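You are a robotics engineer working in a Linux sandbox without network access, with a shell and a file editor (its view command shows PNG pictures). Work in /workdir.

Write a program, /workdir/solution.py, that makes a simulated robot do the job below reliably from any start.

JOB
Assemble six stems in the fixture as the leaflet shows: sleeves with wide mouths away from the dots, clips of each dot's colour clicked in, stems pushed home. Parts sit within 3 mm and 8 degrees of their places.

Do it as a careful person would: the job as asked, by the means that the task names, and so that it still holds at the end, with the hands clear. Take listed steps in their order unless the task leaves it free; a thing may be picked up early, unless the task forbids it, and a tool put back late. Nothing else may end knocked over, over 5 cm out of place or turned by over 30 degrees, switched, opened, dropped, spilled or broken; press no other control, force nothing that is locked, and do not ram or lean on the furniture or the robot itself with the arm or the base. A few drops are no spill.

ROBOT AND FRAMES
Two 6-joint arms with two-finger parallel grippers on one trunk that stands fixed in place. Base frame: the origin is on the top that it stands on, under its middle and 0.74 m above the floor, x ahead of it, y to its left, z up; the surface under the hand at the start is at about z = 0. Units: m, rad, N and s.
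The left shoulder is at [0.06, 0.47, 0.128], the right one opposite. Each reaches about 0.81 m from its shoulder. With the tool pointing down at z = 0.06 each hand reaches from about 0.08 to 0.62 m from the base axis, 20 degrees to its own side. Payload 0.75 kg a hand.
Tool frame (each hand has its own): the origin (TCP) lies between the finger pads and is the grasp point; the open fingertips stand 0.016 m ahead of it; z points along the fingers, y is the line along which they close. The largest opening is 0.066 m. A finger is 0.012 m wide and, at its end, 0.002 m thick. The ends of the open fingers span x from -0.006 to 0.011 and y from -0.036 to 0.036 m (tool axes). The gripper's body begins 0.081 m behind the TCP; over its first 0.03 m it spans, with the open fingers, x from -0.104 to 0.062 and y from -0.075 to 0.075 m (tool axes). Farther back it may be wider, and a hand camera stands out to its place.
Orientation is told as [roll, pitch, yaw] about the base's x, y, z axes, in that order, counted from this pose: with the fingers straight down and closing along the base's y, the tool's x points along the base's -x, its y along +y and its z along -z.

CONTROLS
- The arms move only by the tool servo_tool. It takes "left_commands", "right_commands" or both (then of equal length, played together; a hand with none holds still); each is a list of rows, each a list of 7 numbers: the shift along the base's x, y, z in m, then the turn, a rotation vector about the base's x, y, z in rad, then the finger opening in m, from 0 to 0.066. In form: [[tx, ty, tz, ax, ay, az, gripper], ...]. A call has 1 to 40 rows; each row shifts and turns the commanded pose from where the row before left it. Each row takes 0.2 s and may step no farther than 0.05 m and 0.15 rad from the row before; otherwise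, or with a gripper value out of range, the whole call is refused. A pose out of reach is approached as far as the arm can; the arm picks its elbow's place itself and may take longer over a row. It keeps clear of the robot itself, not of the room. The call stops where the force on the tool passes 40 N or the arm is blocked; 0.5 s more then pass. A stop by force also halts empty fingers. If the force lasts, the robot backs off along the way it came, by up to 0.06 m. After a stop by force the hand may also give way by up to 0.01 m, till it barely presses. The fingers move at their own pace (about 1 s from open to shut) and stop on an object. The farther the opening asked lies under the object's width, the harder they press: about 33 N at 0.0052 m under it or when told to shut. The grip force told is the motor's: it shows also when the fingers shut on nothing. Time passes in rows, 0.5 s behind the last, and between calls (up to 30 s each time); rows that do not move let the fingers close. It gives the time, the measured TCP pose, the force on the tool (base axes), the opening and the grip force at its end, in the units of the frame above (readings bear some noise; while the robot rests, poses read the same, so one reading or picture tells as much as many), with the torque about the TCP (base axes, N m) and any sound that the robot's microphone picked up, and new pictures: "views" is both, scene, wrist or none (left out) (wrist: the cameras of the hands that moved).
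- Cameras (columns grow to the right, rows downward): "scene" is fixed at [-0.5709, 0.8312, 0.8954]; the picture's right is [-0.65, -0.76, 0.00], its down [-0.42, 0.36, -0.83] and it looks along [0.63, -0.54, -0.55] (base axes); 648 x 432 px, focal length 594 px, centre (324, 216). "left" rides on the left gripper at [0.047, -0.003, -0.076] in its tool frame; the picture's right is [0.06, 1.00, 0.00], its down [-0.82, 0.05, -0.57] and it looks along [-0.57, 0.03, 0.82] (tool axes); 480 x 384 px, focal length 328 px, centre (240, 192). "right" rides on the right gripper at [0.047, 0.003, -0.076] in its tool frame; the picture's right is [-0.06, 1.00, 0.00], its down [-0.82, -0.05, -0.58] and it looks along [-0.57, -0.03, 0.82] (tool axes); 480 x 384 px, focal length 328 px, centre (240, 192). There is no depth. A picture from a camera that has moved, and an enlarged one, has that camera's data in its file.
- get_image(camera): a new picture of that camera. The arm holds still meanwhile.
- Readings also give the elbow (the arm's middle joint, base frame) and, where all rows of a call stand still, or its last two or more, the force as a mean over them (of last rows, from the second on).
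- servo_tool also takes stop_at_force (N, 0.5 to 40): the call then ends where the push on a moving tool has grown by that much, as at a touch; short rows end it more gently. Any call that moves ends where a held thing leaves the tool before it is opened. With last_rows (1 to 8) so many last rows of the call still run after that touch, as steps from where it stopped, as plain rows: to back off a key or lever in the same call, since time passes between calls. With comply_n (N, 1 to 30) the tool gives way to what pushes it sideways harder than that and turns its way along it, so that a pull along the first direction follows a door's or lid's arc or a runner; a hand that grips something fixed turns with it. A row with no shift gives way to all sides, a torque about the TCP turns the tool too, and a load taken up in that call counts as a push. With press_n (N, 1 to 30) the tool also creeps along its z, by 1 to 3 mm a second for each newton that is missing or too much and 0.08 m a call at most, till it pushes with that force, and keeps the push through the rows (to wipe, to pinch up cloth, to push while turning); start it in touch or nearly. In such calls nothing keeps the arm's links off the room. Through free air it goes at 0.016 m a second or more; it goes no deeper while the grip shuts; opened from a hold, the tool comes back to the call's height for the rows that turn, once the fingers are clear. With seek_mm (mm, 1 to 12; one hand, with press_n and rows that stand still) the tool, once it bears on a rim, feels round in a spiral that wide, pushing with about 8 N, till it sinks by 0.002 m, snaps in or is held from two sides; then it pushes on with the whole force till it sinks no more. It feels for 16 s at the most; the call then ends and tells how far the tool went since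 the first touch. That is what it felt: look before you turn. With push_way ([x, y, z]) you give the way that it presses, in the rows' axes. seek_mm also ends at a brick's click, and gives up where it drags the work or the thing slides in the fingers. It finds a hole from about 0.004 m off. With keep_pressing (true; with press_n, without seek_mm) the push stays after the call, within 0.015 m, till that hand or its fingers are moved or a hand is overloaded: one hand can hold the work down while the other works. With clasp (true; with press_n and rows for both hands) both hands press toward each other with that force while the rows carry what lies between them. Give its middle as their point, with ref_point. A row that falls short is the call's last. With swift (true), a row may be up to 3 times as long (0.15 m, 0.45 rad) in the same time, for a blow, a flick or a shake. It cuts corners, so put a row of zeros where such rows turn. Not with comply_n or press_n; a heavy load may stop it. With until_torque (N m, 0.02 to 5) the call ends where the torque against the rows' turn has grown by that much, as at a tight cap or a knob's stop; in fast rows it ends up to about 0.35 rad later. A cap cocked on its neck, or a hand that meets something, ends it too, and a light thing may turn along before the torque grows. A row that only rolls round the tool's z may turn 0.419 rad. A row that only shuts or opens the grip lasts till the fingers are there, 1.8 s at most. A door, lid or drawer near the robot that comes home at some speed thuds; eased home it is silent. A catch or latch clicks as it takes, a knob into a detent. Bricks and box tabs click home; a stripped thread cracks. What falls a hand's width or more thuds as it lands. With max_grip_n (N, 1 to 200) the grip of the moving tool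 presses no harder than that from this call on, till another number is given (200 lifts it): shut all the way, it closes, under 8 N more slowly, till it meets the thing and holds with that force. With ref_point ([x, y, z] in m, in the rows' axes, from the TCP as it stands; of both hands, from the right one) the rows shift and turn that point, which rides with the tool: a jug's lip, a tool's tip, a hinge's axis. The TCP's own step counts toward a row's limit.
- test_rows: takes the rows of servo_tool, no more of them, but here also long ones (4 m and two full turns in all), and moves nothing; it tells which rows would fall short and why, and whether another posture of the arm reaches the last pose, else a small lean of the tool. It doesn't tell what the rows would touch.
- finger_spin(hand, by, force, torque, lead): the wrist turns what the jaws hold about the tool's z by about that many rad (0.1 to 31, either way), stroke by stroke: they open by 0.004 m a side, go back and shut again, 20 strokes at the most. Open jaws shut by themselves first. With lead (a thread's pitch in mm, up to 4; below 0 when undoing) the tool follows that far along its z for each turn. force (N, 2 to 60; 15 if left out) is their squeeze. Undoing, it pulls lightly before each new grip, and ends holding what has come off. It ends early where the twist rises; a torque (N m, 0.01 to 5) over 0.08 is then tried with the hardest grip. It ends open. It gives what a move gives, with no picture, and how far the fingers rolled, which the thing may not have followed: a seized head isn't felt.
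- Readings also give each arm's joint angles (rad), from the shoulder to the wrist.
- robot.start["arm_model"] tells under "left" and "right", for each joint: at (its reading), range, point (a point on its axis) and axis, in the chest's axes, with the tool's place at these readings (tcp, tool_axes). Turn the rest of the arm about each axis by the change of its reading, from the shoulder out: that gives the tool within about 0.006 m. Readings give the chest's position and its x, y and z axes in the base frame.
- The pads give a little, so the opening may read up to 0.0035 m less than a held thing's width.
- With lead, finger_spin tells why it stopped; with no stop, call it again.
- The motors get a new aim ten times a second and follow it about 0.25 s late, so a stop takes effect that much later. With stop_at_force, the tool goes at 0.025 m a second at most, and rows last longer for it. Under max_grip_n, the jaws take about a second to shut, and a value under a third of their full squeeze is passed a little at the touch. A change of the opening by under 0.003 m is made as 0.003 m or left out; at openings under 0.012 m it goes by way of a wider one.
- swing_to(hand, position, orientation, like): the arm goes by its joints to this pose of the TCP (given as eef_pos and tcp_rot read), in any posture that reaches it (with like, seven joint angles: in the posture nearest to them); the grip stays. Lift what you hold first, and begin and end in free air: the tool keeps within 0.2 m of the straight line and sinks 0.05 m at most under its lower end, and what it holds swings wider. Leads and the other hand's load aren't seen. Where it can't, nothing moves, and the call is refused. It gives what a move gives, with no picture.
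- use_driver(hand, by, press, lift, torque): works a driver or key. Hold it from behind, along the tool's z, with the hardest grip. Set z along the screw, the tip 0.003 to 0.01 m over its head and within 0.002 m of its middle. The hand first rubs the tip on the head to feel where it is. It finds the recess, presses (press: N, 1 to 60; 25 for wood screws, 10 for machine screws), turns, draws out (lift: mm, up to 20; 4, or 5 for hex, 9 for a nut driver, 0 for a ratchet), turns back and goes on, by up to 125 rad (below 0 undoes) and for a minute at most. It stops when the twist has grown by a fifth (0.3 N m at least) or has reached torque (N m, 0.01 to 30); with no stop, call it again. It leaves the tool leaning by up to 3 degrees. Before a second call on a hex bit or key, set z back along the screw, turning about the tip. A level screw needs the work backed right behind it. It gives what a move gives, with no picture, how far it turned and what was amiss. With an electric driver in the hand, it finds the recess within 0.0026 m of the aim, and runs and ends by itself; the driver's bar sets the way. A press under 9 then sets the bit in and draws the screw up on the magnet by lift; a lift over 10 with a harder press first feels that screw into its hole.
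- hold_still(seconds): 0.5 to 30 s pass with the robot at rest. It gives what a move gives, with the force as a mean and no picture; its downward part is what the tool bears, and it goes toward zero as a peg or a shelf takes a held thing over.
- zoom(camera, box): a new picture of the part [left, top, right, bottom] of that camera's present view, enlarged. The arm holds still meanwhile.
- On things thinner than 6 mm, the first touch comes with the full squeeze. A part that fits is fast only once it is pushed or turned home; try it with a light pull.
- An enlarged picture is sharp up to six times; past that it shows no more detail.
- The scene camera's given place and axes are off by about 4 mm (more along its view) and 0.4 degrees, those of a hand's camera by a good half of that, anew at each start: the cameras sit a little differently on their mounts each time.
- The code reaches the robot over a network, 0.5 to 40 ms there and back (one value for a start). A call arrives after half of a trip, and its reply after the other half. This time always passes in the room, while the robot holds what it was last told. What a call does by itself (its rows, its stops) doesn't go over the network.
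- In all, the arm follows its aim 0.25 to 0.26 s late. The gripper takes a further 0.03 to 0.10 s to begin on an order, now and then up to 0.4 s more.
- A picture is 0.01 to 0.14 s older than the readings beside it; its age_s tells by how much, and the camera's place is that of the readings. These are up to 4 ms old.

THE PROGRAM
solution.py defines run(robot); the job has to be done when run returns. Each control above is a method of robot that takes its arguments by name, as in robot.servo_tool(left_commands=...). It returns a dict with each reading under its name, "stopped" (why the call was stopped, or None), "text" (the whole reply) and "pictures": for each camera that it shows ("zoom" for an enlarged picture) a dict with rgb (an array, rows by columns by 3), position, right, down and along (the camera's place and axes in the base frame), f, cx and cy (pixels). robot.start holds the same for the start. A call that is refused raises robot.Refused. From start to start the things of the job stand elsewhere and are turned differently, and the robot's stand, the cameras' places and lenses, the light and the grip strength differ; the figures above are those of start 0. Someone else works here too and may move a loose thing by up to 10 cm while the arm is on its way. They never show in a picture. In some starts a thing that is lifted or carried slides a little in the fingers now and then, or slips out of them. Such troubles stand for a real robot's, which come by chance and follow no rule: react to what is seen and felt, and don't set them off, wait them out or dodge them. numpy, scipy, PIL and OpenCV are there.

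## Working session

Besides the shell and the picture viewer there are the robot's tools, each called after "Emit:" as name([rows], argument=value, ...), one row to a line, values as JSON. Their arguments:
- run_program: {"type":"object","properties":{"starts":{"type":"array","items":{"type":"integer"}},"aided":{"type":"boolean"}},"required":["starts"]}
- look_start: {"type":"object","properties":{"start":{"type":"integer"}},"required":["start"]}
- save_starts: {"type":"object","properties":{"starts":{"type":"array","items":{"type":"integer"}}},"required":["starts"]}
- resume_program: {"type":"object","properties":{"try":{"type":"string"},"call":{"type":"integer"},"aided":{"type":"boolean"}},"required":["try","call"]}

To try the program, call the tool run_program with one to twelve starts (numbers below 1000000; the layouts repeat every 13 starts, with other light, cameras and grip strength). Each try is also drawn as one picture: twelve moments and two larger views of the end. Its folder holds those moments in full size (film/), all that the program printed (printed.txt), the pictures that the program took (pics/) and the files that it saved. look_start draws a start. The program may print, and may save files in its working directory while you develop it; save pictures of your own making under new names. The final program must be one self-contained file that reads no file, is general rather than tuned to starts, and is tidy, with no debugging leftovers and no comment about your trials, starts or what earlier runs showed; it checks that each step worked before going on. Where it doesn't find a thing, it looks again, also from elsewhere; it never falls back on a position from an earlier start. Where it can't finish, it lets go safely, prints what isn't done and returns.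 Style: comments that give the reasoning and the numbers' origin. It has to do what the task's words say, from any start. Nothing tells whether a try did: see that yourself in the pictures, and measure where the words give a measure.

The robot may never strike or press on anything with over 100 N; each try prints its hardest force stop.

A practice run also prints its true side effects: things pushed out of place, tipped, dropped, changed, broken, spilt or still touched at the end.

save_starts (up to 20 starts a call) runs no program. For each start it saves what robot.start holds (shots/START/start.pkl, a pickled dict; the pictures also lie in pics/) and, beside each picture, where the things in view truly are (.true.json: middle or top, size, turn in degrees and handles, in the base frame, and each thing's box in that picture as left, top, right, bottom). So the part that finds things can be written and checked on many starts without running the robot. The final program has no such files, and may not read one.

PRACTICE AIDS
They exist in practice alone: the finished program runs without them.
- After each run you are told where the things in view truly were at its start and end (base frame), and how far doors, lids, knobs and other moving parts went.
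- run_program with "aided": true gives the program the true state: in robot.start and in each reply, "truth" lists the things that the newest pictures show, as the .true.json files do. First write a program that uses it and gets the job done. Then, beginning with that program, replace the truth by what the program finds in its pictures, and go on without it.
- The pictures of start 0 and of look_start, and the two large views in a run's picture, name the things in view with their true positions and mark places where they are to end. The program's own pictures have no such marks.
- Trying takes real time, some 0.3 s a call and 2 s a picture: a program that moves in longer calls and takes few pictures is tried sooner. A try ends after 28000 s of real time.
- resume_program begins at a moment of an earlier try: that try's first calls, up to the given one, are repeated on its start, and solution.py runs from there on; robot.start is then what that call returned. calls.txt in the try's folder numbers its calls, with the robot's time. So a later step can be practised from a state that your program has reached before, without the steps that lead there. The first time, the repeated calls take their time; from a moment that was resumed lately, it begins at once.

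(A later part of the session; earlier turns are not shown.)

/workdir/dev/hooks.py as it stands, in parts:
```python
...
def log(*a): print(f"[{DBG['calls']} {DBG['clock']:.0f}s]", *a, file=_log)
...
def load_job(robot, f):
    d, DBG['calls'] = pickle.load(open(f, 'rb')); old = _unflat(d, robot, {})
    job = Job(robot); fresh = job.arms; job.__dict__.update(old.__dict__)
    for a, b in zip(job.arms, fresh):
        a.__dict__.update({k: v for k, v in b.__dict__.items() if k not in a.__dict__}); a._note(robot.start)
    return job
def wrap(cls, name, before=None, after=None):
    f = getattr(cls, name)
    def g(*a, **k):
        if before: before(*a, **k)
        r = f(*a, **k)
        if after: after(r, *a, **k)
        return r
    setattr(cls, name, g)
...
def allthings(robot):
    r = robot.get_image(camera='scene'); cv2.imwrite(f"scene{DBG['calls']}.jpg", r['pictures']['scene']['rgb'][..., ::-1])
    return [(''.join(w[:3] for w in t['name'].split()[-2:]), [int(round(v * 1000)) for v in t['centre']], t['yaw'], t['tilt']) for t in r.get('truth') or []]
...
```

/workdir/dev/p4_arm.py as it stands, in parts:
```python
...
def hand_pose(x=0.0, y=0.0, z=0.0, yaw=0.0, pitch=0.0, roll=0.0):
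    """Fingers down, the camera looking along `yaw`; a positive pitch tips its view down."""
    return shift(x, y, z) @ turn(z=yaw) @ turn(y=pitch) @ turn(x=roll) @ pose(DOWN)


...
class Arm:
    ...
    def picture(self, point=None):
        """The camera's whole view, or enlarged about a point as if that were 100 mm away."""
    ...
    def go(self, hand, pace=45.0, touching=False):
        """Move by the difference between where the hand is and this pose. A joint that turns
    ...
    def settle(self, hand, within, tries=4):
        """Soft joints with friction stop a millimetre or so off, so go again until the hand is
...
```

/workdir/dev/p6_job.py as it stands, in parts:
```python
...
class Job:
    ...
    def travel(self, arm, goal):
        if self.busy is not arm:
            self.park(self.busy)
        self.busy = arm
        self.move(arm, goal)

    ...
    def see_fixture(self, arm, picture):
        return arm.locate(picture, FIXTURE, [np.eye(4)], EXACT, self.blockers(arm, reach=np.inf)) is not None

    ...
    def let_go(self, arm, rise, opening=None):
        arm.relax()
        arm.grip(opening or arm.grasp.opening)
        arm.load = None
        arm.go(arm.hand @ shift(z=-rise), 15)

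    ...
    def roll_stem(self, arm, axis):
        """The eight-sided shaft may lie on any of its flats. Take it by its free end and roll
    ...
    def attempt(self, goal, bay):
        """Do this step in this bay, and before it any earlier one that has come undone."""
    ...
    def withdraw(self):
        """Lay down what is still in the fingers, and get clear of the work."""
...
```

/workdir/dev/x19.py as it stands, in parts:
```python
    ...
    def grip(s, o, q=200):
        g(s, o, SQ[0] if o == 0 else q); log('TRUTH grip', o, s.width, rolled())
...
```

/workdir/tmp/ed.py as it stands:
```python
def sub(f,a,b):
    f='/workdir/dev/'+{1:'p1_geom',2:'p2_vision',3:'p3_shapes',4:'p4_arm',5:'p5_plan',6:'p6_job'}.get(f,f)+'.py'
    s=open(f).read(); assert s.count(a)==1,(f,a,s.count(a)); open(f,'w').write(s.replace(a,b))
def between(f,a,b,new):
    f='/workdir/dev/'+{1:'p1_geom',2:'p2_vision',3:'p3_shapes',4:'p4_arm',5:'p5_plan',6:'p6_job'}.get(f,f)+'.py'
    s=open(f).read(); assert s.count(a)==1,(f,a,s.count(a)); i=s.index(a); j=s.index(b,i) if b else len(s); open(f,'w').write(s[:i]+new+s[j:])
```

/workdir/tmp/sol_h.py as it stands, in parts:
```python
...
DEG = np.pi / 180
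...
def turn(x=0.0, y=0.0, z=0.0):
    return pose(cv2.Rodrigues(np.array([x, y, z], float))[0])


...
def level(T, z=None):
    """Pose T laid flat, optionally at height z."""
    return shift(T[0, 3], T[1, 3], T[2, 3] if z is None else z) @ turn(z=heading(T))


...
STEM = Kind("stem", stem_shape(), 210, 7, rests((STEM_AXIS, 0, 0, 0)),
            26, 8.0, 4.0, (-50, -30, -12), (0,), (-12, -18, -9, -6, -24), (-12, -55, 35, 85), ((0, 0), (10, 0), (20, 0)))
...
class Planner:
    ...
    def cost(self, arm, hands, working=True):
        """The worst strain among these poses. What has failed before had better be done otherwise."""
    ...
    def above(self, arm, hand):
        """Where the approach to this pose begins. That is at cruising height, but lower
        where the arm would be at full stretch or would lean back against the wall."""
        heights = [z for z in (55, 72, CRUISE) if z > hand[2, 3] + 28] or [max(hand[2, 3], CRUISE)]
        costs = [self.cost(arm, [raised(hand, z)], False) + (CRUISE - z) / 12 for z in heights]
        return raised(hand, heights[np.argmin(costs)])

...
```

```bash
cd /workdir; wc -l dev/p*.py; cat dev/p6_job.py
```

```text
   179 dev/p1_geom.py
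   250 dev/p2_vision.py
   162 dev/p3_shapes.py
   370 dev/p4_arm.py
   318 dev/p5_plan.py
   695 dev/p6_job.py
    69 dev/parts.py
  2043 total


# ----------------------------------------------------------------------------- the job

UP = np.array([0, 0, 1.0])
EXACT = np.zeros(6)
HOME = 32.7         # a stem's middle along its sleeve when its collar meets the wide mouth
BORE_PLAY = 2.5     # the bore is this much wider than the stem all round, so the stem lies low
CLIP_SEAT = 12.2    # a clip's middle over the sleeve's axis once it has clicked in,
CLIP_PROUD = 1.2    # and how much higher it lies on the catches before that
TILT = 6 * DEG      # lifts a sleeve's narrow end 10 mm over its wide one, clear of the posts
TRIES = 12          # at each step
SEARCHES = 8        # of the whole table, in all


def read_dots(picture, fixture):
    """By bay, the colours of the dots that show if the fixture has this pose in the camera."""
    disc = np.array([(x, y, 0) for x in (-4, 0, 4) for y in (-4, 0, 4)])
    return {number: colour for number, colour in product(range(6), CLIPS)
            if picture.share(colour, apply(fixture, disc + (bay_x(number), DOT_Y, PLATE))) > 0.85}


def fork_upright(picture, stem):
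    """Whether both prongs' ends show, and the slot between them, for this pose in the camera."""
    ends = [picture.share("orange", apply(stem, [(-106.8, side * y, z) for y in (4.3, 5.1, 5.9) for z in (-3, -1.5, 0)]))
            for side in (-1, 1)]
    slot = picture.share("orange", apply(stem, [(-108, y, z) for y in (-1, 0, 1) for z in (-4.5, -3.5)]))
    return min(ends) - slot > 0.25


class Bay:
    def __init__(self, number):
        self.number, self.x = number, bay_x(number)
        # The sleeve's narrow end, and with it the clip's roller, points to the dot.
        self.seat = shift(self.x, 0, SEAT) @ turn(z=-90 * DEG)
        self.colour = None
        self.sleeve = self.clip = self.stem = None      # the poses of the parts that are in it
        self.clicked = self.home = False
        self.rolls = 0                                  # that its stem has been given

    @property
    def pocket(self):
        """Where a clip lies before it is pressed in."""
        return self.sleeve @ shift(POCKET, 0, CLIP_SEAT + CLIP_PROUD)

    def contents(self):
        return [(kind.shape, place) for kind, place in ((SLEEVE, self.sleeve), (CLIPS.get(self.colour), self.clip), (STEM, self.stem))
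                if place is not None]

    def lacks(self):
        """The steps that are still to do here."""
        return [step for step, done in (("sleeve", self.sleeve is not None), ("clip", self.clicked), ("stem", self.home)) if not done]


class Job:
    def __init__(self, robot):
        self.arms = [Arm(robot, "right"), Arm(robot, "left")]
        self.plan = Planner(self.arms)
        self.bays = [Bay(number) for number in range(6)]
        self.busy = self.arms[0]            # the one arm that is not parked
        self.holds = {}                     # by a kind's name, the grasps that will fit the next one
        self.searches = 0

    # ---- getting about

    def park(self, arm):
        arm.opening = 66.0
        self.move(arm, arm.base @ hand_pose(400, np.sign(arm.pivots[0, 1]) * 430, 200))

    def move(self, arm, goal):
        """Up, across and down."""
        for hand in self.plan.route(arm, goal):
            error = gap(arm.hand, hand)
            if norm(error[:3]) > 8 or norm(error[3:]) > 3 * DEG:
                arm.go(hand)

    def travel(self, arm, goal):
        if self.busy is not arm:
            self.park(self.busy)
        self.busy = arm
        self.move(arm, goal)

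    def view(self, arm, point, distance, **options):
        """A picture of this point, or None if this arm can't get one."""
        hand = self.plan.viewpoint(arm, np.array(point, float), distance, **options)
        if hand is None:
            return None
        arm.opening = 66.0
        try:
            self.travel(arm, hand)
        except (Mishap, arm.robot.Refused):
            return None
        return arm.picture()

    def blockers(self, arm, x=0.0, reach=1.5 * PITCH, but=None):
        """The load, and the parts in the bays within reach of x, but for the one at that pose."""
        things = [(shape, place) for bay in self.bays if abs(bay.x - x) < reach for shape, place in bay.contents() if place is not but]
        return things + ([(arm.load.kind.shape, arm.hand @ arm.held)] if arm.load else [])

    def see_fixture(self, arm, picture):
        return arm.locate(picture, FIXTURE, [np.eye(4)], EXACT, self.blockers(arm, reach=np.inf)) is not None

    def see_fitted(self, arm, picture, kind, guesses, loose, but):
        blockers = self.blockers(arm, guesses[0][0, 3], but=but) + [(FIXTURE, np.eye(4))]
        return arm.locate(picture, kind.shape, guesses, loose, blockers)

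    def resee_sleeve(self, arm, picture, bay, loose):
        place = self.see_fitted(arm, picture, SLEEVE, [bay.sleeve], loose, bay.sleeve)
        if place is not None:
            bay.sleeve = place

    # ---- finding things

    def spots(self, arm):
        """Points that, seen from 380 mm, cover this arm's half of the table."""
        side = np.sign(arm.pivots[0, 1])
        return [apply(arm.base, (x, side * y, 0))
                for x, y in ((310, 200), (530, 260), (530, 440), (290, 420), (70, 250), (110, 70))]

    def fixture_at(self, arm, picture, patch):
        """The pose of the fixture that shows as this patch, or None. Its edges fit nearly as well
        the other way round, which the dots rule out, or one bay off, so that is tried too."""
        def merit(sighting):
            return sighting.merit * (len(read_dots(picture, sighting.in_camera)) >= 3)

        best = max((arm.sight(picture, FIXTURE, level(patch, 0) @ turn(z=end), spread(10, 10, 0, 0, 0, 5))
                    for end in (0, np.pi)), key=merit)
        best = max((arm.sight(picture, FIXTURE, level(best.pose) @ shift(x), spread(5, 5, 0, 0, 0, 1))
                    for x in (-PITCH, 0, PITCH)), key=merit)
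        return level(best.pose) if best.score > 0.5 and merit(best) else None

    def find_fixture(self):
        """The arm that finds the fixture, and its pose. Both arms have to reach it, so begin between them."""
        for arm in self.arms:
            for point in [(330, 0, 0), (270, 0, 0), (390, 0, 0)] + self.spots(arm):
                picture = self.view(arm, point, 380)
                for patch in picture.patches(arm.camera, "grey", 295, 165, PLATE)[:2] if picture else []:
                    place = self.fixture_at(arm, picture, patch)
                    if place is not None:
                        return arm, place
        raise Mishap("the fixture is nowhere to be seen")

    def calibrate(self, arm):
        """Show the filter the fixture from several sides, and read the dots meanwhile."""
        facing, seen = -np.sign(arm.pivots[0, 1]), 0
        for x, distance, yaw in ((0, 330, 90), (-40, 250, 30), (40, 210, 75), (-80, 220, -15)):
            picture = self.view(arm, (x, -facing * 30, BEAM), distance, yaws=facing * (yaw + np.array([0, 15])))
            if picture and self.see_fixture(arm, picture):
                seen += 1
                for number, colour in read_dots(picture, inv(arm.camera)).items():
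                    self.bays[number].colour = colour
        if seen < 2:
            raise Mishap(f"the {arm.side} camera does not make out the fixture")

    def find_leaflet(self, arm):
        """It stands right behind the fixture, and the wall 40 mm behind its top. Until it is
        found, all of that strip counts as taken."""
        picture = self.view(arm, (230, 0, 60), 480, yaws=(-30, -15, 0, 15, 30))
        place = picture and arm.locate(picture, LEAFLET, [shift(175)], spread(8, 25, 0.5, 0.2, 0.5, 3))
        if place is not None:
            self.plan.room[0] = (place @ turn(y=30 * DEG), (0, -210, 0), (250, 210, 304))

    def identify(self, arm, picture, part, loose, habit=1.05):
        """The best sighting of a part near its pose, any way round and in any rest; on the rail
        it can only be upright. Where two fit about equally, it is taken to be upright, and by
        the factor `habit` to lie as it was believed to."""
        blockers = self.blockers(arm, part.pose[0, 3]) + [(FIXTURE, np.eye(4))] if part.floor is None else []
        rests = part.kind.rests[:1] if part.floor == RAIL else part.kind.rests
        sightings = [(arm.sight(picture, part.kind.shape, part.ground @ turn(z=end * DEG), loose, blockers, rest),
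                      (1.1 if rest is rests[0] else 1) * (habit if rest is part.rest and not end else 1))
                     for rest in rests for end in range(0, 360, 90 if part.small else 180)]
        return max(sightings, key=lambda pair: pair[0].merit * pair[1])[0]

    def see_rack(self, arm, picture, point):
        """The rack's pose, if it shows clearly under this point. It is light and may get shoved."""
        for patch in picture.patches(arm.camera, "wood", 230, 50, BOARD):
            if (np.abs(apply(inv(patch), point)[:2]) < (140, 45)).all():
                rack = arm.sight(picture, RACK, level(patch, 0), spread(15, 4, 0, 0, 0, 2))
                if rack.score > 0.7 and rack.whole > 0.5:
                    self.plan.rack = [(rack.pose, *box) for box in RACK.boxes]
                    return rack.pose
        return None

    def clip_at(self, arm, picture, kind, patch):
        """The clip that shows as this patch. Its size tells little of its height, so it lies
        where the line of sight meets the rail, the board or the table."""
        eye = arm.camera[:3, 3]
        rail, board, table = (Part(kind, shift(*(eye - patch[:3, 3]) * floor / (eye[2] - patch[2, 3])) @ patch, floor)
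                              for floor in (RAIL, BOARD, 0))
        ring = [(15 * np.cos(a), 15 * np.sin(a), -3) for a in np.arange(16) * np.pi / 8]
        wood = picture.share("wood", apply(inv(arm.camera) @ rail.pose, ring))
        rack = self.see_rack(arm, picture, rail.pose[:3, 3]) if wood else None
        if rack is None:
            return rail if wood > 0.5 else table
        return next((part for part, outline in ((rail, (115, 5.5)), (board, (116, 26)))
                     if (np.abs((inv(rack) @ part.pose)[:2, 3]) < outline).all()), table)

    def scan(self, arm, picture, kinds):
        """Add the parts of these kinds that lie about in this picture to the list."""
        plan = self.plan
        for kind in kinds:
            for patch in picture.patches(arm.camera, kind.shape.colour, kind.length, kind.width, kind.rests[0][2, 3])[:8]:
                part = Part(kind, patch, 0)
                if part.small:
                    part = self.clip_at(arm, picture, kind, patch)
                middle = level(part.pose, 5)[None, :3, 3]
                if min(plan.distances(arm, middle, False), clearance(middle, plan.bench[:1])) < 0:
                    continue
                best = self.identify(arm, arm.picture(part.pose[:3, 3]) if part.small else picture, part,
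                                     spread(2 + kind.length / 30, 3, 0.3, 0.5, 0.3, 1 + 200 / kind.length))
                found = Part(kind, best.pose, part.floor, best.score * best.whole)
                same = [other for other in plan.loose if other.kind is kind and
                        (np.abs(apply(inv(other.frame), found.pose[:3, 3])[:2]) < (kind.length * 0.7 + 8, 20)).all()]
                if best.score > ENOUGH and best.whole > 0.6 and all(other.score < found.score for other in same):
                    plan.loose = [other for other in plan.loose if other not in same] + [found]

    def survey(self, arm):
        for point in self.spots(arm):
            picture = self.view(arm, point, 380)
            if picture:
                self.scan(arm, picture, [SLEEVE, STEM, *CLIPS.values()])

    def look_for(self, arm, kind, point):
        picture = self.view(arm, point, 300)
        if picture:
            self.scan(arm, picture, [kind])

    def find_lost(self, arm, kind, place):
        """Look for a part that has left the fingers at this pose. Unless it turns up on the
        table, it may have come to rest on the fixture below, at any of its levels."""
        known = len(self.plan.loose)
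        self.look_for(arm, kind, place[:3, 3] * (1, 1, 0))
        if len(self.plan.loose) > known or clearance(level(place, 0)[None, :3, 3], self.plan.bench[:1])[0] > kind.length / 2:
            return
        picture = self.view(arm, level(place, SEAT)[:3, 3], 220)
        if picture and self.see_fixture(arm, picture):
            best = max((self.identify(arm, picture, Part(kind, level(place, z) @ kind.rests[0]), spread(10, 10, 4, 10, 6, 8))
                        for z in (PLATE, BEAM, POSTS, SEAT + SLEEVE_AXIS)), key=lambda sighting: sighting.merit)
            if best.score > ENOUGH:
                self.plan.loose.append(Part(kind, best.pose))

    def search(self, kind):
        """Look the table over again until a part of this kind turns up, each time from
        other viewpoints."""
        self.searches += 1
        if self.searches > SEARCHES:
            raise Mishap(f"no {kind.name} is to be found")
        offset, distance = ((0, 340), (70, 270), (-70, 270))[self.searches % 3]
        for arm in sorted(self.arms, key=lambda arm: arm is not self.busy):
            for point in self.spots(arm):
                picture = self.view(arm, point + (offset, offset / 2, 0), distance)
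                if picture:
                    self.scan(arm, picture, [kind])
                if any(part.kind is kind for part in self.plan.loose):
                    return

    def prepare(self):
        for arm in self.arms:
            self.park(arm)
        for arm in self.arms:
            if not (arm.find_mount() or self.view(arm, self.spots(arm)[0], 300) and arm.find_mount()):
                raise Mishap(f"the {arm.side} camera does not make out its fingers")
        first, fixture = self.find_fixture()
        self.plan.bench = [(np.eye(4), (-150, -100, -20), (150, 68, PLATE)), (np.eye(4), (-141, -58, 0), (141, 58, POSTS + 2))]
        self.plan.room = [(shift(165) @ turn(y=30 * DEG), (0, -260, 0), (250, 260, 304)),
                          (shift(365), (0, -2000, 0), (500, 2000, 2000))]
        for arm in self.arms:
            arm.anchor(inv(fixture), spread(25, 25, 0, 0, 0, 4) if arm is first else spread(4, 4, 0, 0, 0, 1))
        for arm in sorted(self.arms, key=lambda arm: arm is not first):
            arm.base = first.base
            self.calibrate(arm)
            if arm is first:
                self.find_leaflet(arm)
            self.survey(arm)
        if not all(bay.colour for bay in self.bays):
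            raise Mishap("the colours of the dots can't be read")

    # ---- taking a part

    def choose(self, kind):
        """A part of this kind, and the grasp and arm to fit it with, or else to move it. First
< truncated lines 290-389 >
...oice = self.choose(kind)
            if choice:
                self.pick(*choice)
            else:
                self.search(kind)
        raise Mishap(f"no {kind.name} can be taken")

    def see_load(self, arm, picture, loose):
        arm.check_grip()
        kind, arm.held = arm.load.kind, pinched(arm.held)
        if not kind.fits(arm.width):
            arm.grasp = arm.grasp._replace(square=False)
            raise Mishap(f"the {kind.name} has turned in the fingers")
        # The fingers hide too much of a clip to tell a slide from a chance fit, but it can't be far off.
        held = arm.locate_held(picture, kind.shape, arm.follow_tip(picture) if kind is STEM else arm.held, loose,
                               slides=1 if arm.load.small else 3)
        if held is not None:
            arm.held = held
        elif not arm.load.small:
            raise Mishap(f"the {kind.name} can't be made out between the fingers")

    def bring(self, arm, place, bay, height):
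        """Carry the load over its place and take bearings from a row of the bay's posts."""
        arm.check_grip()
        hand = shift(z=height) @ place @ inv(arm.held)
        hands = [arm.aimed(hand, np.array([bay.x, y, POSTS])) for y in (-48, 48)]
        self.travel(arm, self.plan.easiest(arm, sorted(hands, key=lambda other: norm(gap(hand, other))) + [hand]))
        picture = arm.picture()
        if not arm.load.small:
            self.see_load(arm, picture, spread(2, 0.7, 2, 1, 4, 1.5))
        if not self.see_fixture(arm, picture):
            raise Mishap("the fixture can't be made out")
        return picture

    def let_go(self, arm, rise, opening=None):
        arm.relax()
        arm.grip(opening or arm.grasp.opening)
        arm.load = None
        arm.go(arm.hand @ shift(z=-rise), 15)

    def look_at(self, arm, point, z):
        """Open wide, rise to this height and take a picture of the point."""
        arm.opening = 66.0
        hand = raised(arm.hand, z)
        arm.go(self.plan.easiest(arm, [arm.aimed(hand, point), hand, shift(*(arm.base[:3, 1] * np.sign(arm.pivots[0, 1]) * 40)) @ hand]))
        picture = arm.picture()
        self.see_fixture(arm, picture)
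        return picture

    # ---- the sleeves

    def fit_sleeve(self, bay):
        arm = self.fetch(SLEEVE, [bay.seat, bay.seat @ shift(z=26) @ turn(y=-TILT)])
        self.bring(arm, bay.seat @ turn(y=-TILT), bay, 50)
        self.seat_sleeve(arm, bay.seat)
        self.let_go(arm, 30)
        self.check_sleeve(arm, self.look_at(arm, bay.seat[:3, 3] + 20 * arm.hand[:3, 0] * (1, 1, 0), CRUISE), bay)
        self.plan.bench.append((bay.seat, (-56, -20, -40), (56, 20, 19)))       # with room for its clip

    def seat_sleeve(self, arm, seat):
        """The cradle leaves 0.7 mm at the ends, less than the arm's scatter. So the wide end goes
        in first, on a slant that brings it up to its stops. Pressed down there, the sleeve levels
        between the pads; were the hand to level it, joints would turn back and make it swerve."""
        def hand_at(x, z):
            return seat @ shift(x, aside, z) @ turn(y=-TILT) @ inv(arm.held)

        def miss():
            return (inv(seat) @ arm.hand @ arm.held)[:3, 3]

        # At the stops the soft arm gives way round its shoulder. The posts leave it 1.4 mm for
        # that: a sleeve that is pressed on to one rolls over. So aim against it, or come again.
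        aside = 0.5 * np.sign(arm.pivots[0, 1])
        for _ in range(3):
            for x, z, pace in ((10, 27, 20), (6.5, 18, 8), (3, 11, 4)):
                arm.go(hand_at(x, z), pace)
            arm.go(hand_at(-2.5, 5), 3, touching=True)
            if abs(miss()[1]) < 1.4 and miss()[0] > -3:
                break
            aside -= 0.4 * miss()[1]
        # Once it is nearly down and sinks no more, a harder push could only twist it in the fingers.
        for _ in range(4):
            height = miss()[2]
            if height < 1:
                break
            arm.lean(-4 * UP - 1.5 * seat[:3, 0])
            if height - 0.4 < miss()[2] < 3:
                break
        if miss()[2] > 4 or miss()[0] < -3.5:
            raise Mishap("the sleeve is caught on the posts")

    def check_sleeve(self, arm, picture, bay):
        place = self.see_fitted(arm, picture, SLEEVE, [bay.seat @ turn(x=roll * DEG) for roll in (0, -30, 30)],
                                spread(1.5, 1.5, 1.5, 8, 2, 2), bay.sleeve)
        if not near(place, bay.seat, spread(2, 2, 2.5, 6, 2.5, 2.5)):
            bay.sleeve, bay.home = None, False
            self.plan.loose.append(Part(SLEEVE, bay.seat if place is None else place))
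            raise Mishap("the sleeve does not sit in its cradle")
        bay.sleeve = place

    # ---- the clips

    def fit_clip(self, bay):
        kind = CLIPS[bay.colour]
        arm = self.fetch(kind, [shift(z=z) @ bay.pocket for z in (2, 22)])
        self.resee_sleeve(arm, self.bring(arm, bay.pocket, bay, 34), bay, spread(0.7, 0.7, 0.3, 1.5, 0.3, 0.5))
        arm.sounds = ""
        self.lay_clip(arm, bay)
        clip = self.see_clip(arm, bay)
        # On the pocket's rim a clip lies askew or off its middle; its tilt is hard to see. It
        # has to lie truer to be pressed a second time.
        for limits in (spread(2, 2.2, 3, 15, 16, 7), spread(1.2, 1.5, 3, 15, 16, 5)):
            if not near(clip, bay.pocket, limits):
                break
            if "snap" in arm.sounds or self.press(arm, clip):
                bay.clip, bay.clicked = bay.pocket @ shift(z=-CLIP_PROUD), True
                return
            arm.grip(kind.opening)
            clip = self.see_clip(arm, bay)
        if clip is None:
            self.find_lost(arm, kind, bay.pocket)
        else:
            self.plan.loose.append(Part(kind, shift(z=1) @ clip))       # as high as the rim would hold it
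        raise Mishap("the clip has not clicked in")

    def lay_clip(self, arm, bay):
        """The pocket leaves 1 mm all round, and a little more at the roller's open end. The clip
        is set down firmly, lest it drop and hop."""
        for z in (17, 10):
            arm.go(shift(z=z) @ bay.pocket @ inv(arm.held), 15)
        picture = arm.picture()
        self.see_load(arm, picture, spread(0.5, 0.3, 0.8, 1, 2, 1))
        self.resee_sleeve(arm, picture, bay, spread(0.5, 0.5, 0.3, 1, 0.3, 0.3))
        hand = bay.pocket @ shift(0.4) @ inv(arm.held)
        arm.sink(shift(z=6) @ hand)
        arm.settle(shift(z=5) @ hand, (0.8, 2.5))
        arm.sink(shift(z=-1.5) @ hand, touching=True)
        self.let_go(arm, 14)

    def see_clip(self, arm, bay):
        picture = arm.picture()
        self.resee_sleeve(arm, picture, bay, spread(0.7, 0.7, 0.3, 2, 0.3, 0.5))
        guesses = [bay.pocket, bay.pocket @ turn(z=np.pi)]
        return arm.locate(picture, CLIPS[bay.colour].shape, guesses, spread(2, 1.5, 0.5, 6, 6, 6))

    def press(self, arm, clip):
        """Press on the clip with the shut fingertips, 4 N more at a time, until it clicks. In
        the grip it would only slide."""
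        hand = arm.hand
        corner = max(((x, 0, 0) for x in (-5, 5)), key=lambda c: -apply(hand, c)[2])
        corner = np.array(corner) * min(1, abs(hand[2, 0]) / 0.1)
        hand = shift(*(apply(clip, (0, 0, CLIP_MIDDLE)) - apply(hand, corner))) @ hand
        arm.grip(0)
        arm.go(shift(z=5) @ hand, 8)
        arm.settle(shift(z=4) @ hand, (1.2, 2.5), 2)
        arm.sink(shift(z=-1) @ hand)
        for _ in range(7):
            if "snap" not in arm.sounds:
                arm.lean(-4 * UP)
        arm.go(shift(z=25) @ arm.hand, 15)
        return "snap" in arm.sounds

    # ---- the stems

    def fit_stem(self, bay):
        if bay.stem is None:
            self.thread(bay)
        right, left = self.arms
        # Eight rolls make a whole turn; if none of them looks right, the picture is at fault.
        while not fork_upright(self.push_home(left, bay), inv(left.camera) @ bay.stem) and bay.rolls < 8:
            bay.rolls += 1
            self.roll_stem(right, level(bay.stem))
        bay.home = True
        self.plan.bench.append((bay.stem, (-108, -9, -40), (108, 9, 7)))

    def thread(self, bay):
        def stem_at(tip):
            # Aim 1 mm high: a sleeve that is lifted falls back, one that is pressed is levered out.
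            return level(bay.sleeve) @ shift(tip - 108, 0, 1)

        arm = self.fetch(STEM, [shift(z=20) @ stem_at(70), stem_at(-90)])
        # The fingers stop 15 mm short of the sleeve's mouth.
        last = min(85, -66 + 108 - inv(arm.held)[0, 3])
        self.resee_sleeve(arm, self.bring(arm, stem_at(last), bay, 50), bay, spread(0.7, 0.7, 0.3, 1.5, 0.3, 0.5))
        arm.go(shift(z=30) @ stem_at(-95) @ inv(arm.held))
        arm.go(stem_at(-80) @ inv(arm.held), 15)
        for _ in range(3):
            arm.go(stem_at(-68) @ inv(arm.held), 15)
            picture = arm.picture()
            self.see_load(arm, picture, spread(1, 0.5, 0.7, 1, 1, 0.7))
            self.see_fixture(arm, picture)      # first, since the rings of the mouth look alike
            self.resee_sleeve(arm, picture, bay, spread(0.5, 0.5, 0.3, 1, 0.3, 0.3))
            if norm(apply(inv(stem_at(-68)) @ arm.hand @ arm.held, (108, 0, 0))[1:]) < 4:
                break
        # Only ever forwards: a joint that turns back makes the hand swerve. The steps are
        # short at the mouth, so that a miss is felt before it pushes hard.
        for tip in np.r_[-60, -53, -46, np.linspace(-38, last, 9)]:
            arm.go(stem_at(tip) @ inv(arm.held), 8)
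            lag = -(inv(stem_at(tip)) @ arm.hand @ arm.held)[0, 3]
            if lag > 5 and tip < 50:
                for back in np.arange(tip - lag - 12, -90, -15):
                    arm.go(stem_at(back) @ inv(arm.held), 8)
                raise Mishap("the stem is stuck")
        bay.stem = arm.hand @ arm.held
        self.let_go(arm, 18)

    def push_home(self, arm, bay):
        """Push the head with the fingers' front edges, which leaves the stem free to follow the
        bore. Leaning back by 20 degrees makes these edges upright. Gives a picture of the result."""
        axis = level(bay.sleeve)
        head = apply(inv(axis) @ bay.stem, (-108, 0, 0))[0]

        def hand_at(x, z=-9):
            return axis @ hand_pose(x, 0, z, 0, -20 * DEG)

        if arm is not self.busy or norm(gap(arm.hand, hand_at(head))[:3]) > 120:
            self.travel(arm, self.plan.above(arm, hand_at(head - 32)))
        arm.opening = 6.0
        arm.go(hand_at(head - 32, 14))
        for x in np.linspace(min(head - 22, -100), -88, max(int((-88 - head) / 15), 0) + 3):
            arm.go(hand_at(x), 8)
        # The edges are 5 mm ahead of the hand's origin. Stop 1 mm short and lean for the rest:
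        # an arm that is just ordered further gives way sideways and rolls the sleeve.
        arm.go(hand_at(HOME - 108 - 6), 8, touching=True)
        arm.lean(7 * axis[:3, 0])
        arm.go(hand_at(-100, 0), 10)
        arm.go(hand_at(-100, 25), 15)
        bay.stem = axis @ shift(HOME, 0, -BORE_PLAY)
        picture = self.look_at(arm, apply(axis, (-55, 0, 0)), CRUISE)
        self.check_sleeve(arm, picture, bay)
        home = level(bay.sleeve) @ shift(HOME, 0, -BORE_PLAY)
        place = self.see_fitted(arm, picture, STEM, [home], spread(4, 1, 0.3, 2, 0.2, 1), bay.stem)
        bay.stem = home @ shift(-60) if place is None else place
        if not near(place, home, spread(2, 2.5, 2.5, 8, 4, 4)):
            raise Mishap("the stem is not home")
        return picture

    def roll_stem(self, arm, axis):
        """The eight-sided shaft may lie on any of its flats. Take it by its free end and roll
        it by 32 degrees, from where it tips over on to the next one."""
        def hand_at(roll, end, z=-STEM.depth):
            return axis @ turn(x=roll * DEG) @ hand_pose(70, 0, z, end * DEG)

        roll, end = min(product((0, -32), (0, 180)),
                        key=lambda way: self.plan.cost(arm, [hand_at(way[0] + more, way[1], 30) for more in (0, 32)]))
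        arm.opening = 66.0
        self.travel(arm, self.plan.above(arm, hand_at(roll, end, 30)))
        self.see_fixture(arm, arm.picture())
        arm.opening = STEM.opening
        arm.go(hand_at(roll, end, 12), 15)
        arm.go(hand_at(roll, end), 8)
        arm.settle(hand_at(roll, end), (1.2, 2))
        arm.grip(0)
        try:
            arm.go(hand_at(roll + 32, end), 8)
        finally:
            self.let_go(arm, 30, STEM.opening)

    # ---- the whole

    def recover(self):
        """Get the hand into free air, and see where a lost part has got to."""
        arm, lost = self.busy, None
        if arm.load and not arm.holding:
            lost, arm.load = (arm.load.kind, arm.hand @ arm.held), None
        arm.troubles += 1
        arm.bad_poses.append(arm.hand)
        arm.go(self.plan.above(arm, arm.hand), 20)
        if lost:
            self.find_lost(arm, *lost)
        for part in list(self.plan.loose):
            if part.floor and not part.score and not arm.load:      # it may have fallen off the rail
                self.look_for(arm, part.kind, part.pose[:3, 3])

    def attempt(self, goal, bay):
        """Do this step in this bay, and before it any earlier one that has come undone."""
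        steps, mishap = {"sleeve": self.fit_sleeve, "clip": self.fit_clip, "stem": self.fit_stem}, None
        for _ in range(TRIES):
            try:
                if mishap:
                    self.recover()
                while goal in bay.lacks():
                    steps[bay.lacks()[0]](bay)
                return
            except Exception as error:      # a refused call or a singular fit is a mishap like any other
                mishap = error
                print(f"Bay {bay.number + 1}: {mishap}.")
        raise Mishap(f"bay {bay.number + 1} can't be finished")

    def withdraw(self):
        """Lay down what is still in the fingers, and get clear of the work."""
        for _ in range(3):
            with suppress(Exception):
                if self.busy.load:
                    self.recover()
                if self.busy.load:
                    self.put_down(self.busy, None)
                return self.park(self.busy)

    def run(self):
        """The leaflet's order: the nearest bay whole, then five sleeves, five clips, five stems."""
        first, *others = self.bays
        try:
            self.prepare()
            for bays in ([first], others):
                for goal, bay in product(("sleeve", "clip", "stem"), bays):
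                    self.attempt(goal, bay)
        except Exception as error:
            print(f"Giving up: {error}.")
        self.withdraw()
        missing = [f"the {step} in bay {bay.number + 1}" for bay in self.bays for step in bay.lacks()]
        print(f"Not done: {', '.join(missing)}." if missing else "All six stems are assembled.")


def run(robot):
    Job(robot).run()
```

```bash
cd /workdir; cat > tmp/e.py <<'EOF'
import sys; sys.path.insert(0,'/workdir/tmp')
from ed import *
between(6, "    def roll_stem(self, arm, axis):", "    # ---- the whole", '''    def roll_stem(self, arm, axis):
        """The eight-sided shaft may lie on any of its flats. Take its free end on a slant and
        set the hand upright: that rolls it by 40 degrees, and it tips over on to the next flat."""
        def hand_at(roll, end, z=-STEM.depth):
            return axis @ turn(x=roll * DEG) @ hand_pose(70, 0, z, end * DEG)

        slant, end = min(product((-40, 40), (0, 180)),
                         key=lambda way: self.plan.cost(arm, [hand_at(roll, way[1], 30) for roll in (way[0], 0)]))
        arm.opening = 66.0
        self.travel(arm, self.plan.above(arm, hand_at(slant, end, 30)))
        self.see_fixture(arm, arm.picture())
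        arm.opening = STEM.opening
        arm.go(hand_at(slant, end, 12), 15)
        arm.go(hand_at(slant, end), 8)
        arm.settle(hand_at(slant, end), (1.2, 2))
        arm.grip(0)
        try:
            arm.go(hand_at(0, end), 8)
        finally:
            self.let_go(arm, 30, STEM.opening)

''')
EOF
python3 tmp/e.py; cat dev/x19.py; cat dev/mk.sh; sed -n 1,200p dev/hooks.py
```

```text
def main(robot):
    job = load_job(robot, '/workdir/runs/049_start145/ck/stem2.pkl')
    for b in job.bays: b.rolls = 0
    rolled = lambda: [(t[1], t[3]) for t in allthings(robot) if t[1][2] > 28 and t[0] == 'oraste']
    wrap(Job, 'roll_stem', after=lambda *a: log('TRUTH after roll', rolled()))
    wrap(Job, 'let_go', before=lambda *a: log('TRUTH before let go', rolled()))
    g = Arm.grip
    def grip(s, o, q=200):
        g(s, o, SQ[0] if o == 0 else q); log('TRUTH grip', o, s.width, rolled())
    Arm.grip = grip
    SQ = [8]
    for q in (8, 8, 200, 200, 200, 200):
        SQ[0] = q
        job.roll_stem(job.arms[0], level(job.bays[0].stem))
    job.withdraw()
#!/bin/bash
cd /workdir; cat dev/p1_geom.py dev/p2_vision.py dev/p3_shapes.py dev/p4_arm.py dev/p5_plan.py dev/p6_job.py $(for f in "$@"; do echo dev/$f.py; done) > solution.py; python3 -m py_compile solution.py

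# ============================== development hooks
import pickle, time, sys, os, warnings
warnings.simplefilter('ignore')
np.set_printoptions(suppress=True, linewidth=220, precision=2)
_log = open('log.txt', 'a', buffering=1)
_raw = open('raw.pkl', 'ab')
DBG = dict(calls=0, pics=0, clock=0, truth=None, save=True)
def log(*a): print(f"[{DBG['calls']} {DBG['clock']:.0f}s]", *a, file=_log)
def fmt(T):
    e = Rotation.from_matrix(T[:3, :3]).as_euler('xyz') / DEG
    return f"({T[0,3]:.1f},{T[1,3]:.1f},{T[2,3]:.1f}|{e[0]:.1f},{e[1]:.1f},{e[2]:.1f})"
def fmh(T): return fmt(T @ pose(DOWN))
class Spy:
    def __init__(s, r): pickle.dump({a: b for a, b in r.start.items() if a != 'pictures'}, open('start.pkl', 'wb')); s.r = r; s.start = r.start; s.Refused = r.Refused
    def __getattr__(s, n):
        f = getattr(s.r, n)
        def g(**k):
            if n == 'servo_tool': flush_pics()
            DBG['calls'] += 1; r = f(**k); DBG['clock'] = r.get('clock', DBG['clock'])
            if r.get('truth'): DBG['truth'] = r['truth']
            if n == 'servo_tool':
                pickle.dump((DBG['calls'], k, {a: b for a, b in r.items() if a not in ('pictures', 'truth', 'text')}), _raw); _raw.flush()
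                h = 'left' if 'left_commands' in k else 'right'; rows = np.array(k[h + '_commands'])
                ex = {a: b for a, b in r.items() if not (a.startswith(('left_', 'right_', 'chest', 'stops so', 'stopped in')) or a.endswith('z of') or a in ('clock', 'text', 'pictures', 'truth', 'arm_model') or b is None)}
                more = [l for l in r['text'].split('\n') if l and not l.startswith(('left', 'right', 'chest', 'clock', 'truth', 'heard', 'stop'))]
                if more: ex['text'] = more
                log(' ', h[0], len(rows), (rows[:, :3].sum(0) * 1000).round(1), f"g{rows[-1,6]*1000:.0f}", {a: b for a, b in k.items() if 'commands' not in a and a != 'views'} or '', '->', (np.array(r[h + '_eef_pos']) * 1000).round(1), 'F', r[h + '_force'], f"w{r[h+'_gripper_width']*1000:.1f}", ex or '')
            return r
        return g
_pinit = Picture.__init__
def _pi(s, data):
    _pinit(s, data); DBG['pics'] += 1; s.n = DBG['calls']; s.data = data; s.ms = []; s.truth = DBG['truth']
Picture.__init__ = _pi
_minit = Match.__init__
NAMES = {id(FIXTURE): 'fix', id(SLEEVE.shape): 'sleeve', id(STEM.shape): 'stem', id(LEAFLET): 'leaf', **{id(k.shape): 'clip' for k in CLIPS.values()}}
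def _mi(s, picture, shape, guess, cov, blockers=()):
    t = time.time(); _minit(s, picture, shape, guess, cov, blockers); name = NAMES.get(id(shape), 'other')
    d = twist(inv(guess) @ s.pose); d[3:] /= DEG
    picture.ms.append(dict(name=name, colour=shape.colour, guess=guess, cov=cov, pose=s.pose, score=s.score, merit=s.merit, blockers=[(NAMES.get(id(a)), b) for a, b in blockers], px=s._view(s.pose)[0]))
    log(f"   match {name} pic{picture.n} score {s.score:.2f} n {s.seen} d {d.round(1)} wh {s.whole:.2f} m {s.merit:.3g} {time.time()-t:.2f}s")
    if picture not in PENDING: PENDING.append(picture)
PENDING = []
def flush_pics():
    while PENDING:
        picture = PENDING.pop()
        if not DBG['save']: continue
        over = cv2.resize(cv2.convertScaleAbs(picture.rgb, alpha=1.35), None, fx=2, fy=2, interpolation=cv2.INTER_CUBIC)
        for m in picture.ms:
            if any(o['name'] == m['name'] and o['merit'] > m['merit'] and norm(o['pose'][:3, 3] - m['pose'][:3, 3]) < 30 for o in picture.ms): continue
            px = m['px']
            for u in ((px[picture.shows(px)] + .5) * 2 - .5).round().astype(int): over[u[1]:u[1] + 2, u[0]:u[0] + 2] = dict(fix=(0, 255, 255), sleeve=(255, 255, 0)).get(m['name'], (255, 255, 255))
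        os.makedirs('o', exist_ok=True); cv2.imwrite(f'o/{picture.n}.jpg', over[..., ::-1])
        pickle.dump(dict(data={k: v for k, v in picture.data.items() if k != 'rgb'}, png=cv2.imencode('.png', picture.rgb)[1], free=np.packbits(picture.free), ms=[{k: v for k, v in m.items() if k != 'px'} for m in picture.ms], arm=getattr(picture, 'arm', None), truth=picture.truth), open(f'o/{picture.n}.pkl', 'wb'))
Match.__init__ = _mi
_apic = Arm.picture
def _ap(s, *a, **k):
    p = _apic(s, *a, **k); p.arm = dict(side=s.side, hand=s.hand, mount=s.mount, q=s.q, width=s.width, base=s.base); return p
Arm.picture = _ap
def snap(arm, name, box=None):
    r = arm.robot.get_image(camera=arm.side) if box is None else arm.robot.zoom(camera=arm.side, box=box)
    cv2.imwrite(name + '.png', list(r['pictures'].values())[0]['rgb'][..., ::-1])
def truth(kind): return [t for t in DBG['truth'] if kind in t['name']]
def brief(kind): return [(t['centre'], t['yaw'], t['tilt'], t['foot_top_z']) for t in truth(kind) if t['centre'][2] > 0.028]
def tpose(t): return shift(*np.array(t['centre']) * 1000) @ turn(z=t['yaw'] * DEG)
GLOB = dict(FIXTURE=FIXTURE, SLEEVE=SLEEVE, STEM=STEM, **{'c' + k: v for k, v in CLIPS.items()})
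GLOB.update({f'{k}r{i}': r for k, v in list(GLOB.items()) if k != 'FIXTURE' for i, r in enumerate(v.rests)})
CLS = dict(Bay=Bay, Picture=Picture, Job=Job, Arm=Arm, Planner=Planner, Part=Part, Grasp=Grasp)
def _flat(o, seen):
    for k, v in GLOB.items():
        if o is v: return ('#g', k)
    if isinstance(o, Spy): return ('#r',)
    if isinstance(o, Grasp): return ('#t', [_flat(v, seen) for v in o])
    if isinstance(o, Picture): return ('#o', 'Picture', id(o), {k: ('#v', getattr(o, k)) for k in ('f', 'centre', 'size')})
    if type(o).__name__ in CLS:
        if id(o) in seen: return ('#ref', id(o))
        seen.add(id(o)); return ('#o', type(o).__name__, id(o), {k: _flat(v, seen) for k, v in o.__dict__.items() if k != 'failures'})
    if isinstance(o, dict): return ('#d', [(_flat(k, seen), _flat(v, seen)) for k, v in o.items()])
    if isinstance(o, (list, tuple)): return ('#l' if isinstance(o, list) else '#u', [_flat(v, seen) for v in o])
    return ('#v', o)
def _unflat(f, robot, seen):
    u = lambda x: _unflat(x, robot, seen); t = f[0]
    if t == '#g': return GLOB[f[1]]
    if t == '#r': return robot
    if t == '#t': return Grasp(*map(u, f[1]))
    if t == '#ref': return seen[f[1]]
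    if t == '#o':
        o = seen[f[2]] = CLS[f[1]].__new__(CLS[f[1]]); o.__dict__.update({k: u(v) for k, v in f[3].items()}); return o
    if t == '#d': return {u(k): u(v) for k, v in f[1]}
    if t == '#l': return [u(v) for v in f[1]]
    if t == '#u': return tuple(u(v) for v in f[1])
    return f[1]
def save_job(job, name):
    os.makedirs('ck', exist_ok=True); pickle.dump((_flat(job, set()), DBG['calls']), open(f'ck/{name}.pkl', 'wb')); log('CHECKPOINT', name, DBG['calls'])
def load_job(robot, f):
    d, DBG['calls'] = pickle.load(open(f, 'rb')); old = _unflat(d, robot, {})
    job = Job(robot); fresh = job.arms; job.__dict__.update(old.__dict__)
    for a, b in zip(job.arms, fresh):
        a.__dict__.update({k: v for k, v in b.__dict__.items() if k not in a.__dict__}); a._note(robot.start)
    return job
def wrap(cls, name, before=None, after=None):
    f = getattr(cls, name)
    def g(*a, **k):
        if before: before(*a, **k)
        r = f(*a, **k)
        if after: after(r, *a, **k)
        return r
    setattr(cls, name, g)
T0 = time.time()
def _loc(r, a, p, shape, guesses, *b, **k):
    log('  located', NAMES.get(id(shape)), 'NONE' if r is None else fmt(r), 'hand', fmh(a.hand))
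wrap(Arm, 'believe', after=lambda r, a, s: log('  located', 'NONE' if r is None else fmt(r), f'score {s.score:.2f}', 'hand', fmh(a.hand)))
wrap(Arm, 'locate_held', after=lambda r, a, p, shape, guess, *b, **k: log('  held', fmt(pose(DOWN) @ guess), '->', 'NONE' if r is None else fmt(pose(DOWN) @ r)))
wrap(Arm, 'go', after=lambda r, a, h, *b, **k: log('  go', fmh(h), 'off', gap(h, a.hand)[:3].round(1)))
wrap(Arm, 'lean', after=lambda r, a, e: log('  lean', e.round(0), fmh(a.hand)))
wrap(Arm, 'feel', after=lambda r, a, *b, **k: log('  felt', fmh(a.hand)))
wrap(Job, 'scan', after=lambda r, j, *b: log(' known', [(p.kind.name, p.pose[:2, 3].round().astype(int).tolist(), int(heading(p.ground) / DEG), int(np.arccos(p.rest[2, 2]) / DEG), round(float(p.score), 2)) for p in j.plan.loose]))
wrap(Job, 'prepare', after=lambda r, j: log('PREPARED', ''.join(b.colour[0] for b in j.bays), len(j.plan.loose), fmt(inv(j.arms[0].base)), fmt(inv(j.arms[1].base)), [(p.kind.name[:2], *p.pose[:3, 3].round().astype(int).tolist(), round(float(p.score), 2)) for p in j.plan.loose]))
wrap(Job, 'choose', after=lambda r, j, *b: log(' CHOSE', r and (r[0].kind.name, fmt(r[0].pose), r[2].side, round(float(r[1].cost), 1), fmh(r[1].hand), 'square' if r[1].square else 'SHUNT')))
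def _att(j, step, bay, *b):
    save_job(j, f'{step}{bay.number}'); log('STEP', step, bay.number, f'real {time.time()-T0:.0f}s')
wrap(Job, 'attempt', before=_att)
_merr = Mishap.__init__
def _mm(s, *a): _merr(s, *a); log('MISHAP', *a); DBG['mishap'] = True
Mishap.__init__ = _mm
def allthings(robot):
    r = robot.get_image(camera='scene'); cv2.imwrite(f"scene{DBG['calls']}.jpg", r['pictures']['scene']['rgb'][..., ::-1])
    return [(''.join(w[:3] for w in t['name'].split()[-2:]), [int(round(v * 1000)) for v in t['centre']], t['yaw'], t['tilt']) for t in r.get('truth') or []]
def _rec(j, *b):
    import traceback; e = sys._getframe(2).f_locals.get('mishap')
    if e is not None and not isinstance(e, Mishap): log('MISHAP ERROR', ''.join(traceback.format_exception(e))[-900:])
    if DBG['truth']: log('TRUTH', allthings(j.busy.robot))
wrap(Job, 'recover', before=_rec)
wrap(Job, 'run', after=lambda r, j: DBG['truth'] and log('FINAL', allthings(j.busy.robot)))
def _chk(r, j, a, p, bay):
    if DBG['truth']: log('  TRUE', [(t['name'].split()[-1], [int(round(v * 1000)) for v in t['centre']], t['yaw'], t['tilt']) for t in DBG['truth'] if t['centre'][2] > 0.028 and abs(t['centre'][0] * 1000 - apply(inv(a.base), (bay.x, 0, 0))[0]) < 24])
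wrap(Job, 'check_sleeve', after=_chk)
_run = run
def run(robot):
    try: main(Spy(robot))
    finally: flush_pics(); log('END', f'real {time.time()-T0:.0f}s')
main = _run
```

```bash
cd /workdir; grep -n "CHECKPOINT" runs/054_start160/log.txt | tail -3; cat > dev/x20.py <<'EOF'
def main(robot):
    job = load_job(robot, '/workdir/runs/054_start160/ck/stem5.pkl')
    rolled = lambda: [(t[1], t[3]) for t in allthings(robot) if t[1][2] > 28 and t[0] == 'oraste']
    wrap(Job, 'roll_stem', after=lambda *a: log('TRUTH after roll', rolled()))
    wrap(Job, 'let_go', before=lambda *a: log('TRUTH before let go', rolled()))
    job.attempt('stem', job.bays[5])
    log('TRUTH end', rolled())
    for bay in (job.bays[5], job.bays[0], job.bays[2], job.bays[3]):
        for _ in range(2):
            job.roll_stem(job.arms[0], level(bay.stem))
    job.withdraw()
EOF
dev/mk.sh hooks x20
```

```text
2629:[822 1280s] CHECKPOINT stem3 822
2739:[870 1341s] CHECKPOINT stem4 870
3048:[1010 1523s] CHECKPOINT stem5 1010
```

Emit:
resume_program(try="054_start160", call=1010, aided=true)

```text
start 160: the program ran to its end; ended at 1918 s after 274 calls; force stops 1, the hardest at 40 N; side effects: none; picture: runs/055_start160/film.png
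truly, at the start (base frame, m): large grey sleeve middle [0.272, -0.191, 0.013], turned -84.0 degrees; thick orange stem middle [0.206, 0.293, 0.006], turned -91.0 degrees; large grey sleeve middle [0.0, -0.272, 0.013], turned 98.0 degrees; thick orange stem middle [0.245, 0.305, 0.006], turned -90.0 degrees; large grey sleeve middle [0.494, -0.407, 0.013], turned 162.0 degrees; thick orange stem middle [0.097, 0.195, 0.006], turned 130.0 degrees; large grey sleeve middle [0.405, -0.497, 0.013], turned -14.0 degrees; thick orange stem middle [0.312, 0.252, 0.006], turned -93.0 degrees; large grey sleeve middle [0.389, -0.231, 0.013], turned -32.0 degrees; thick orange stem middle [0.374, 0.32, 0.006], turned -95.0 degrees; large grey sleeve middle [0.294, -0.335, 0.013], turned 179.0 degrees; thick orange stem middle [0.483, 0.374, 0.006], turned 114.0 degrees; red clip middle [0.183, -0.178, 0.02], turned -93.0 degrees; clip board middle [0.178, -0.272, 0.008], turned -93.0 degrees
truly, at the end (base frame, m): large grey sleeve middle [0.388, 0.001, 0.043], turned -90.0 degrees; thick orange stem middle [0.387, -0.031, 0.04], turned -90.0 degrees; large grey sleeve middle [0.435, 0.003, 0.046], turned -90.0 degrees; thick orange stem middle [0.436, -0.027, 0.041], turned -90.0 degrees; large grey sleeve middle [0.291, 0.002, 0.043], turned -90.0 degrees; thick orange stem middle [0.195, -0.03, 0.04], turned -90.0 degrees; large grey sleeve middle [0.195, 0.002, 0.043], turned -91.0 degrees; thick orange stem middle [0.338, -0.03, 0.04], turned -89.0 degrees; large grey sleeve middle [0.339, 0.002, 0.043], turned -89.0 degrees; thick orange stem middle [0.29, -0.028, 0.04], turned -90.0 degrees; large grey sleeve middle [0.242, 0.001, 0.043], turned -90.0 degrees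; thick orange stem middle [0.242, -0.031, 0.04], turned -90.0 degrees; red clip middle [0.435, -0.001, 0.058], turned -91.0 degrees; blue clip middle [0.339, -0.001, 0.055], turned -92.0 degrees; green clip middle [0.291, -0.001, 0.055], turned -86.0 degrees; blue clip middle [0.242, -0.002, 0.055], turned -90.0 degrees
```

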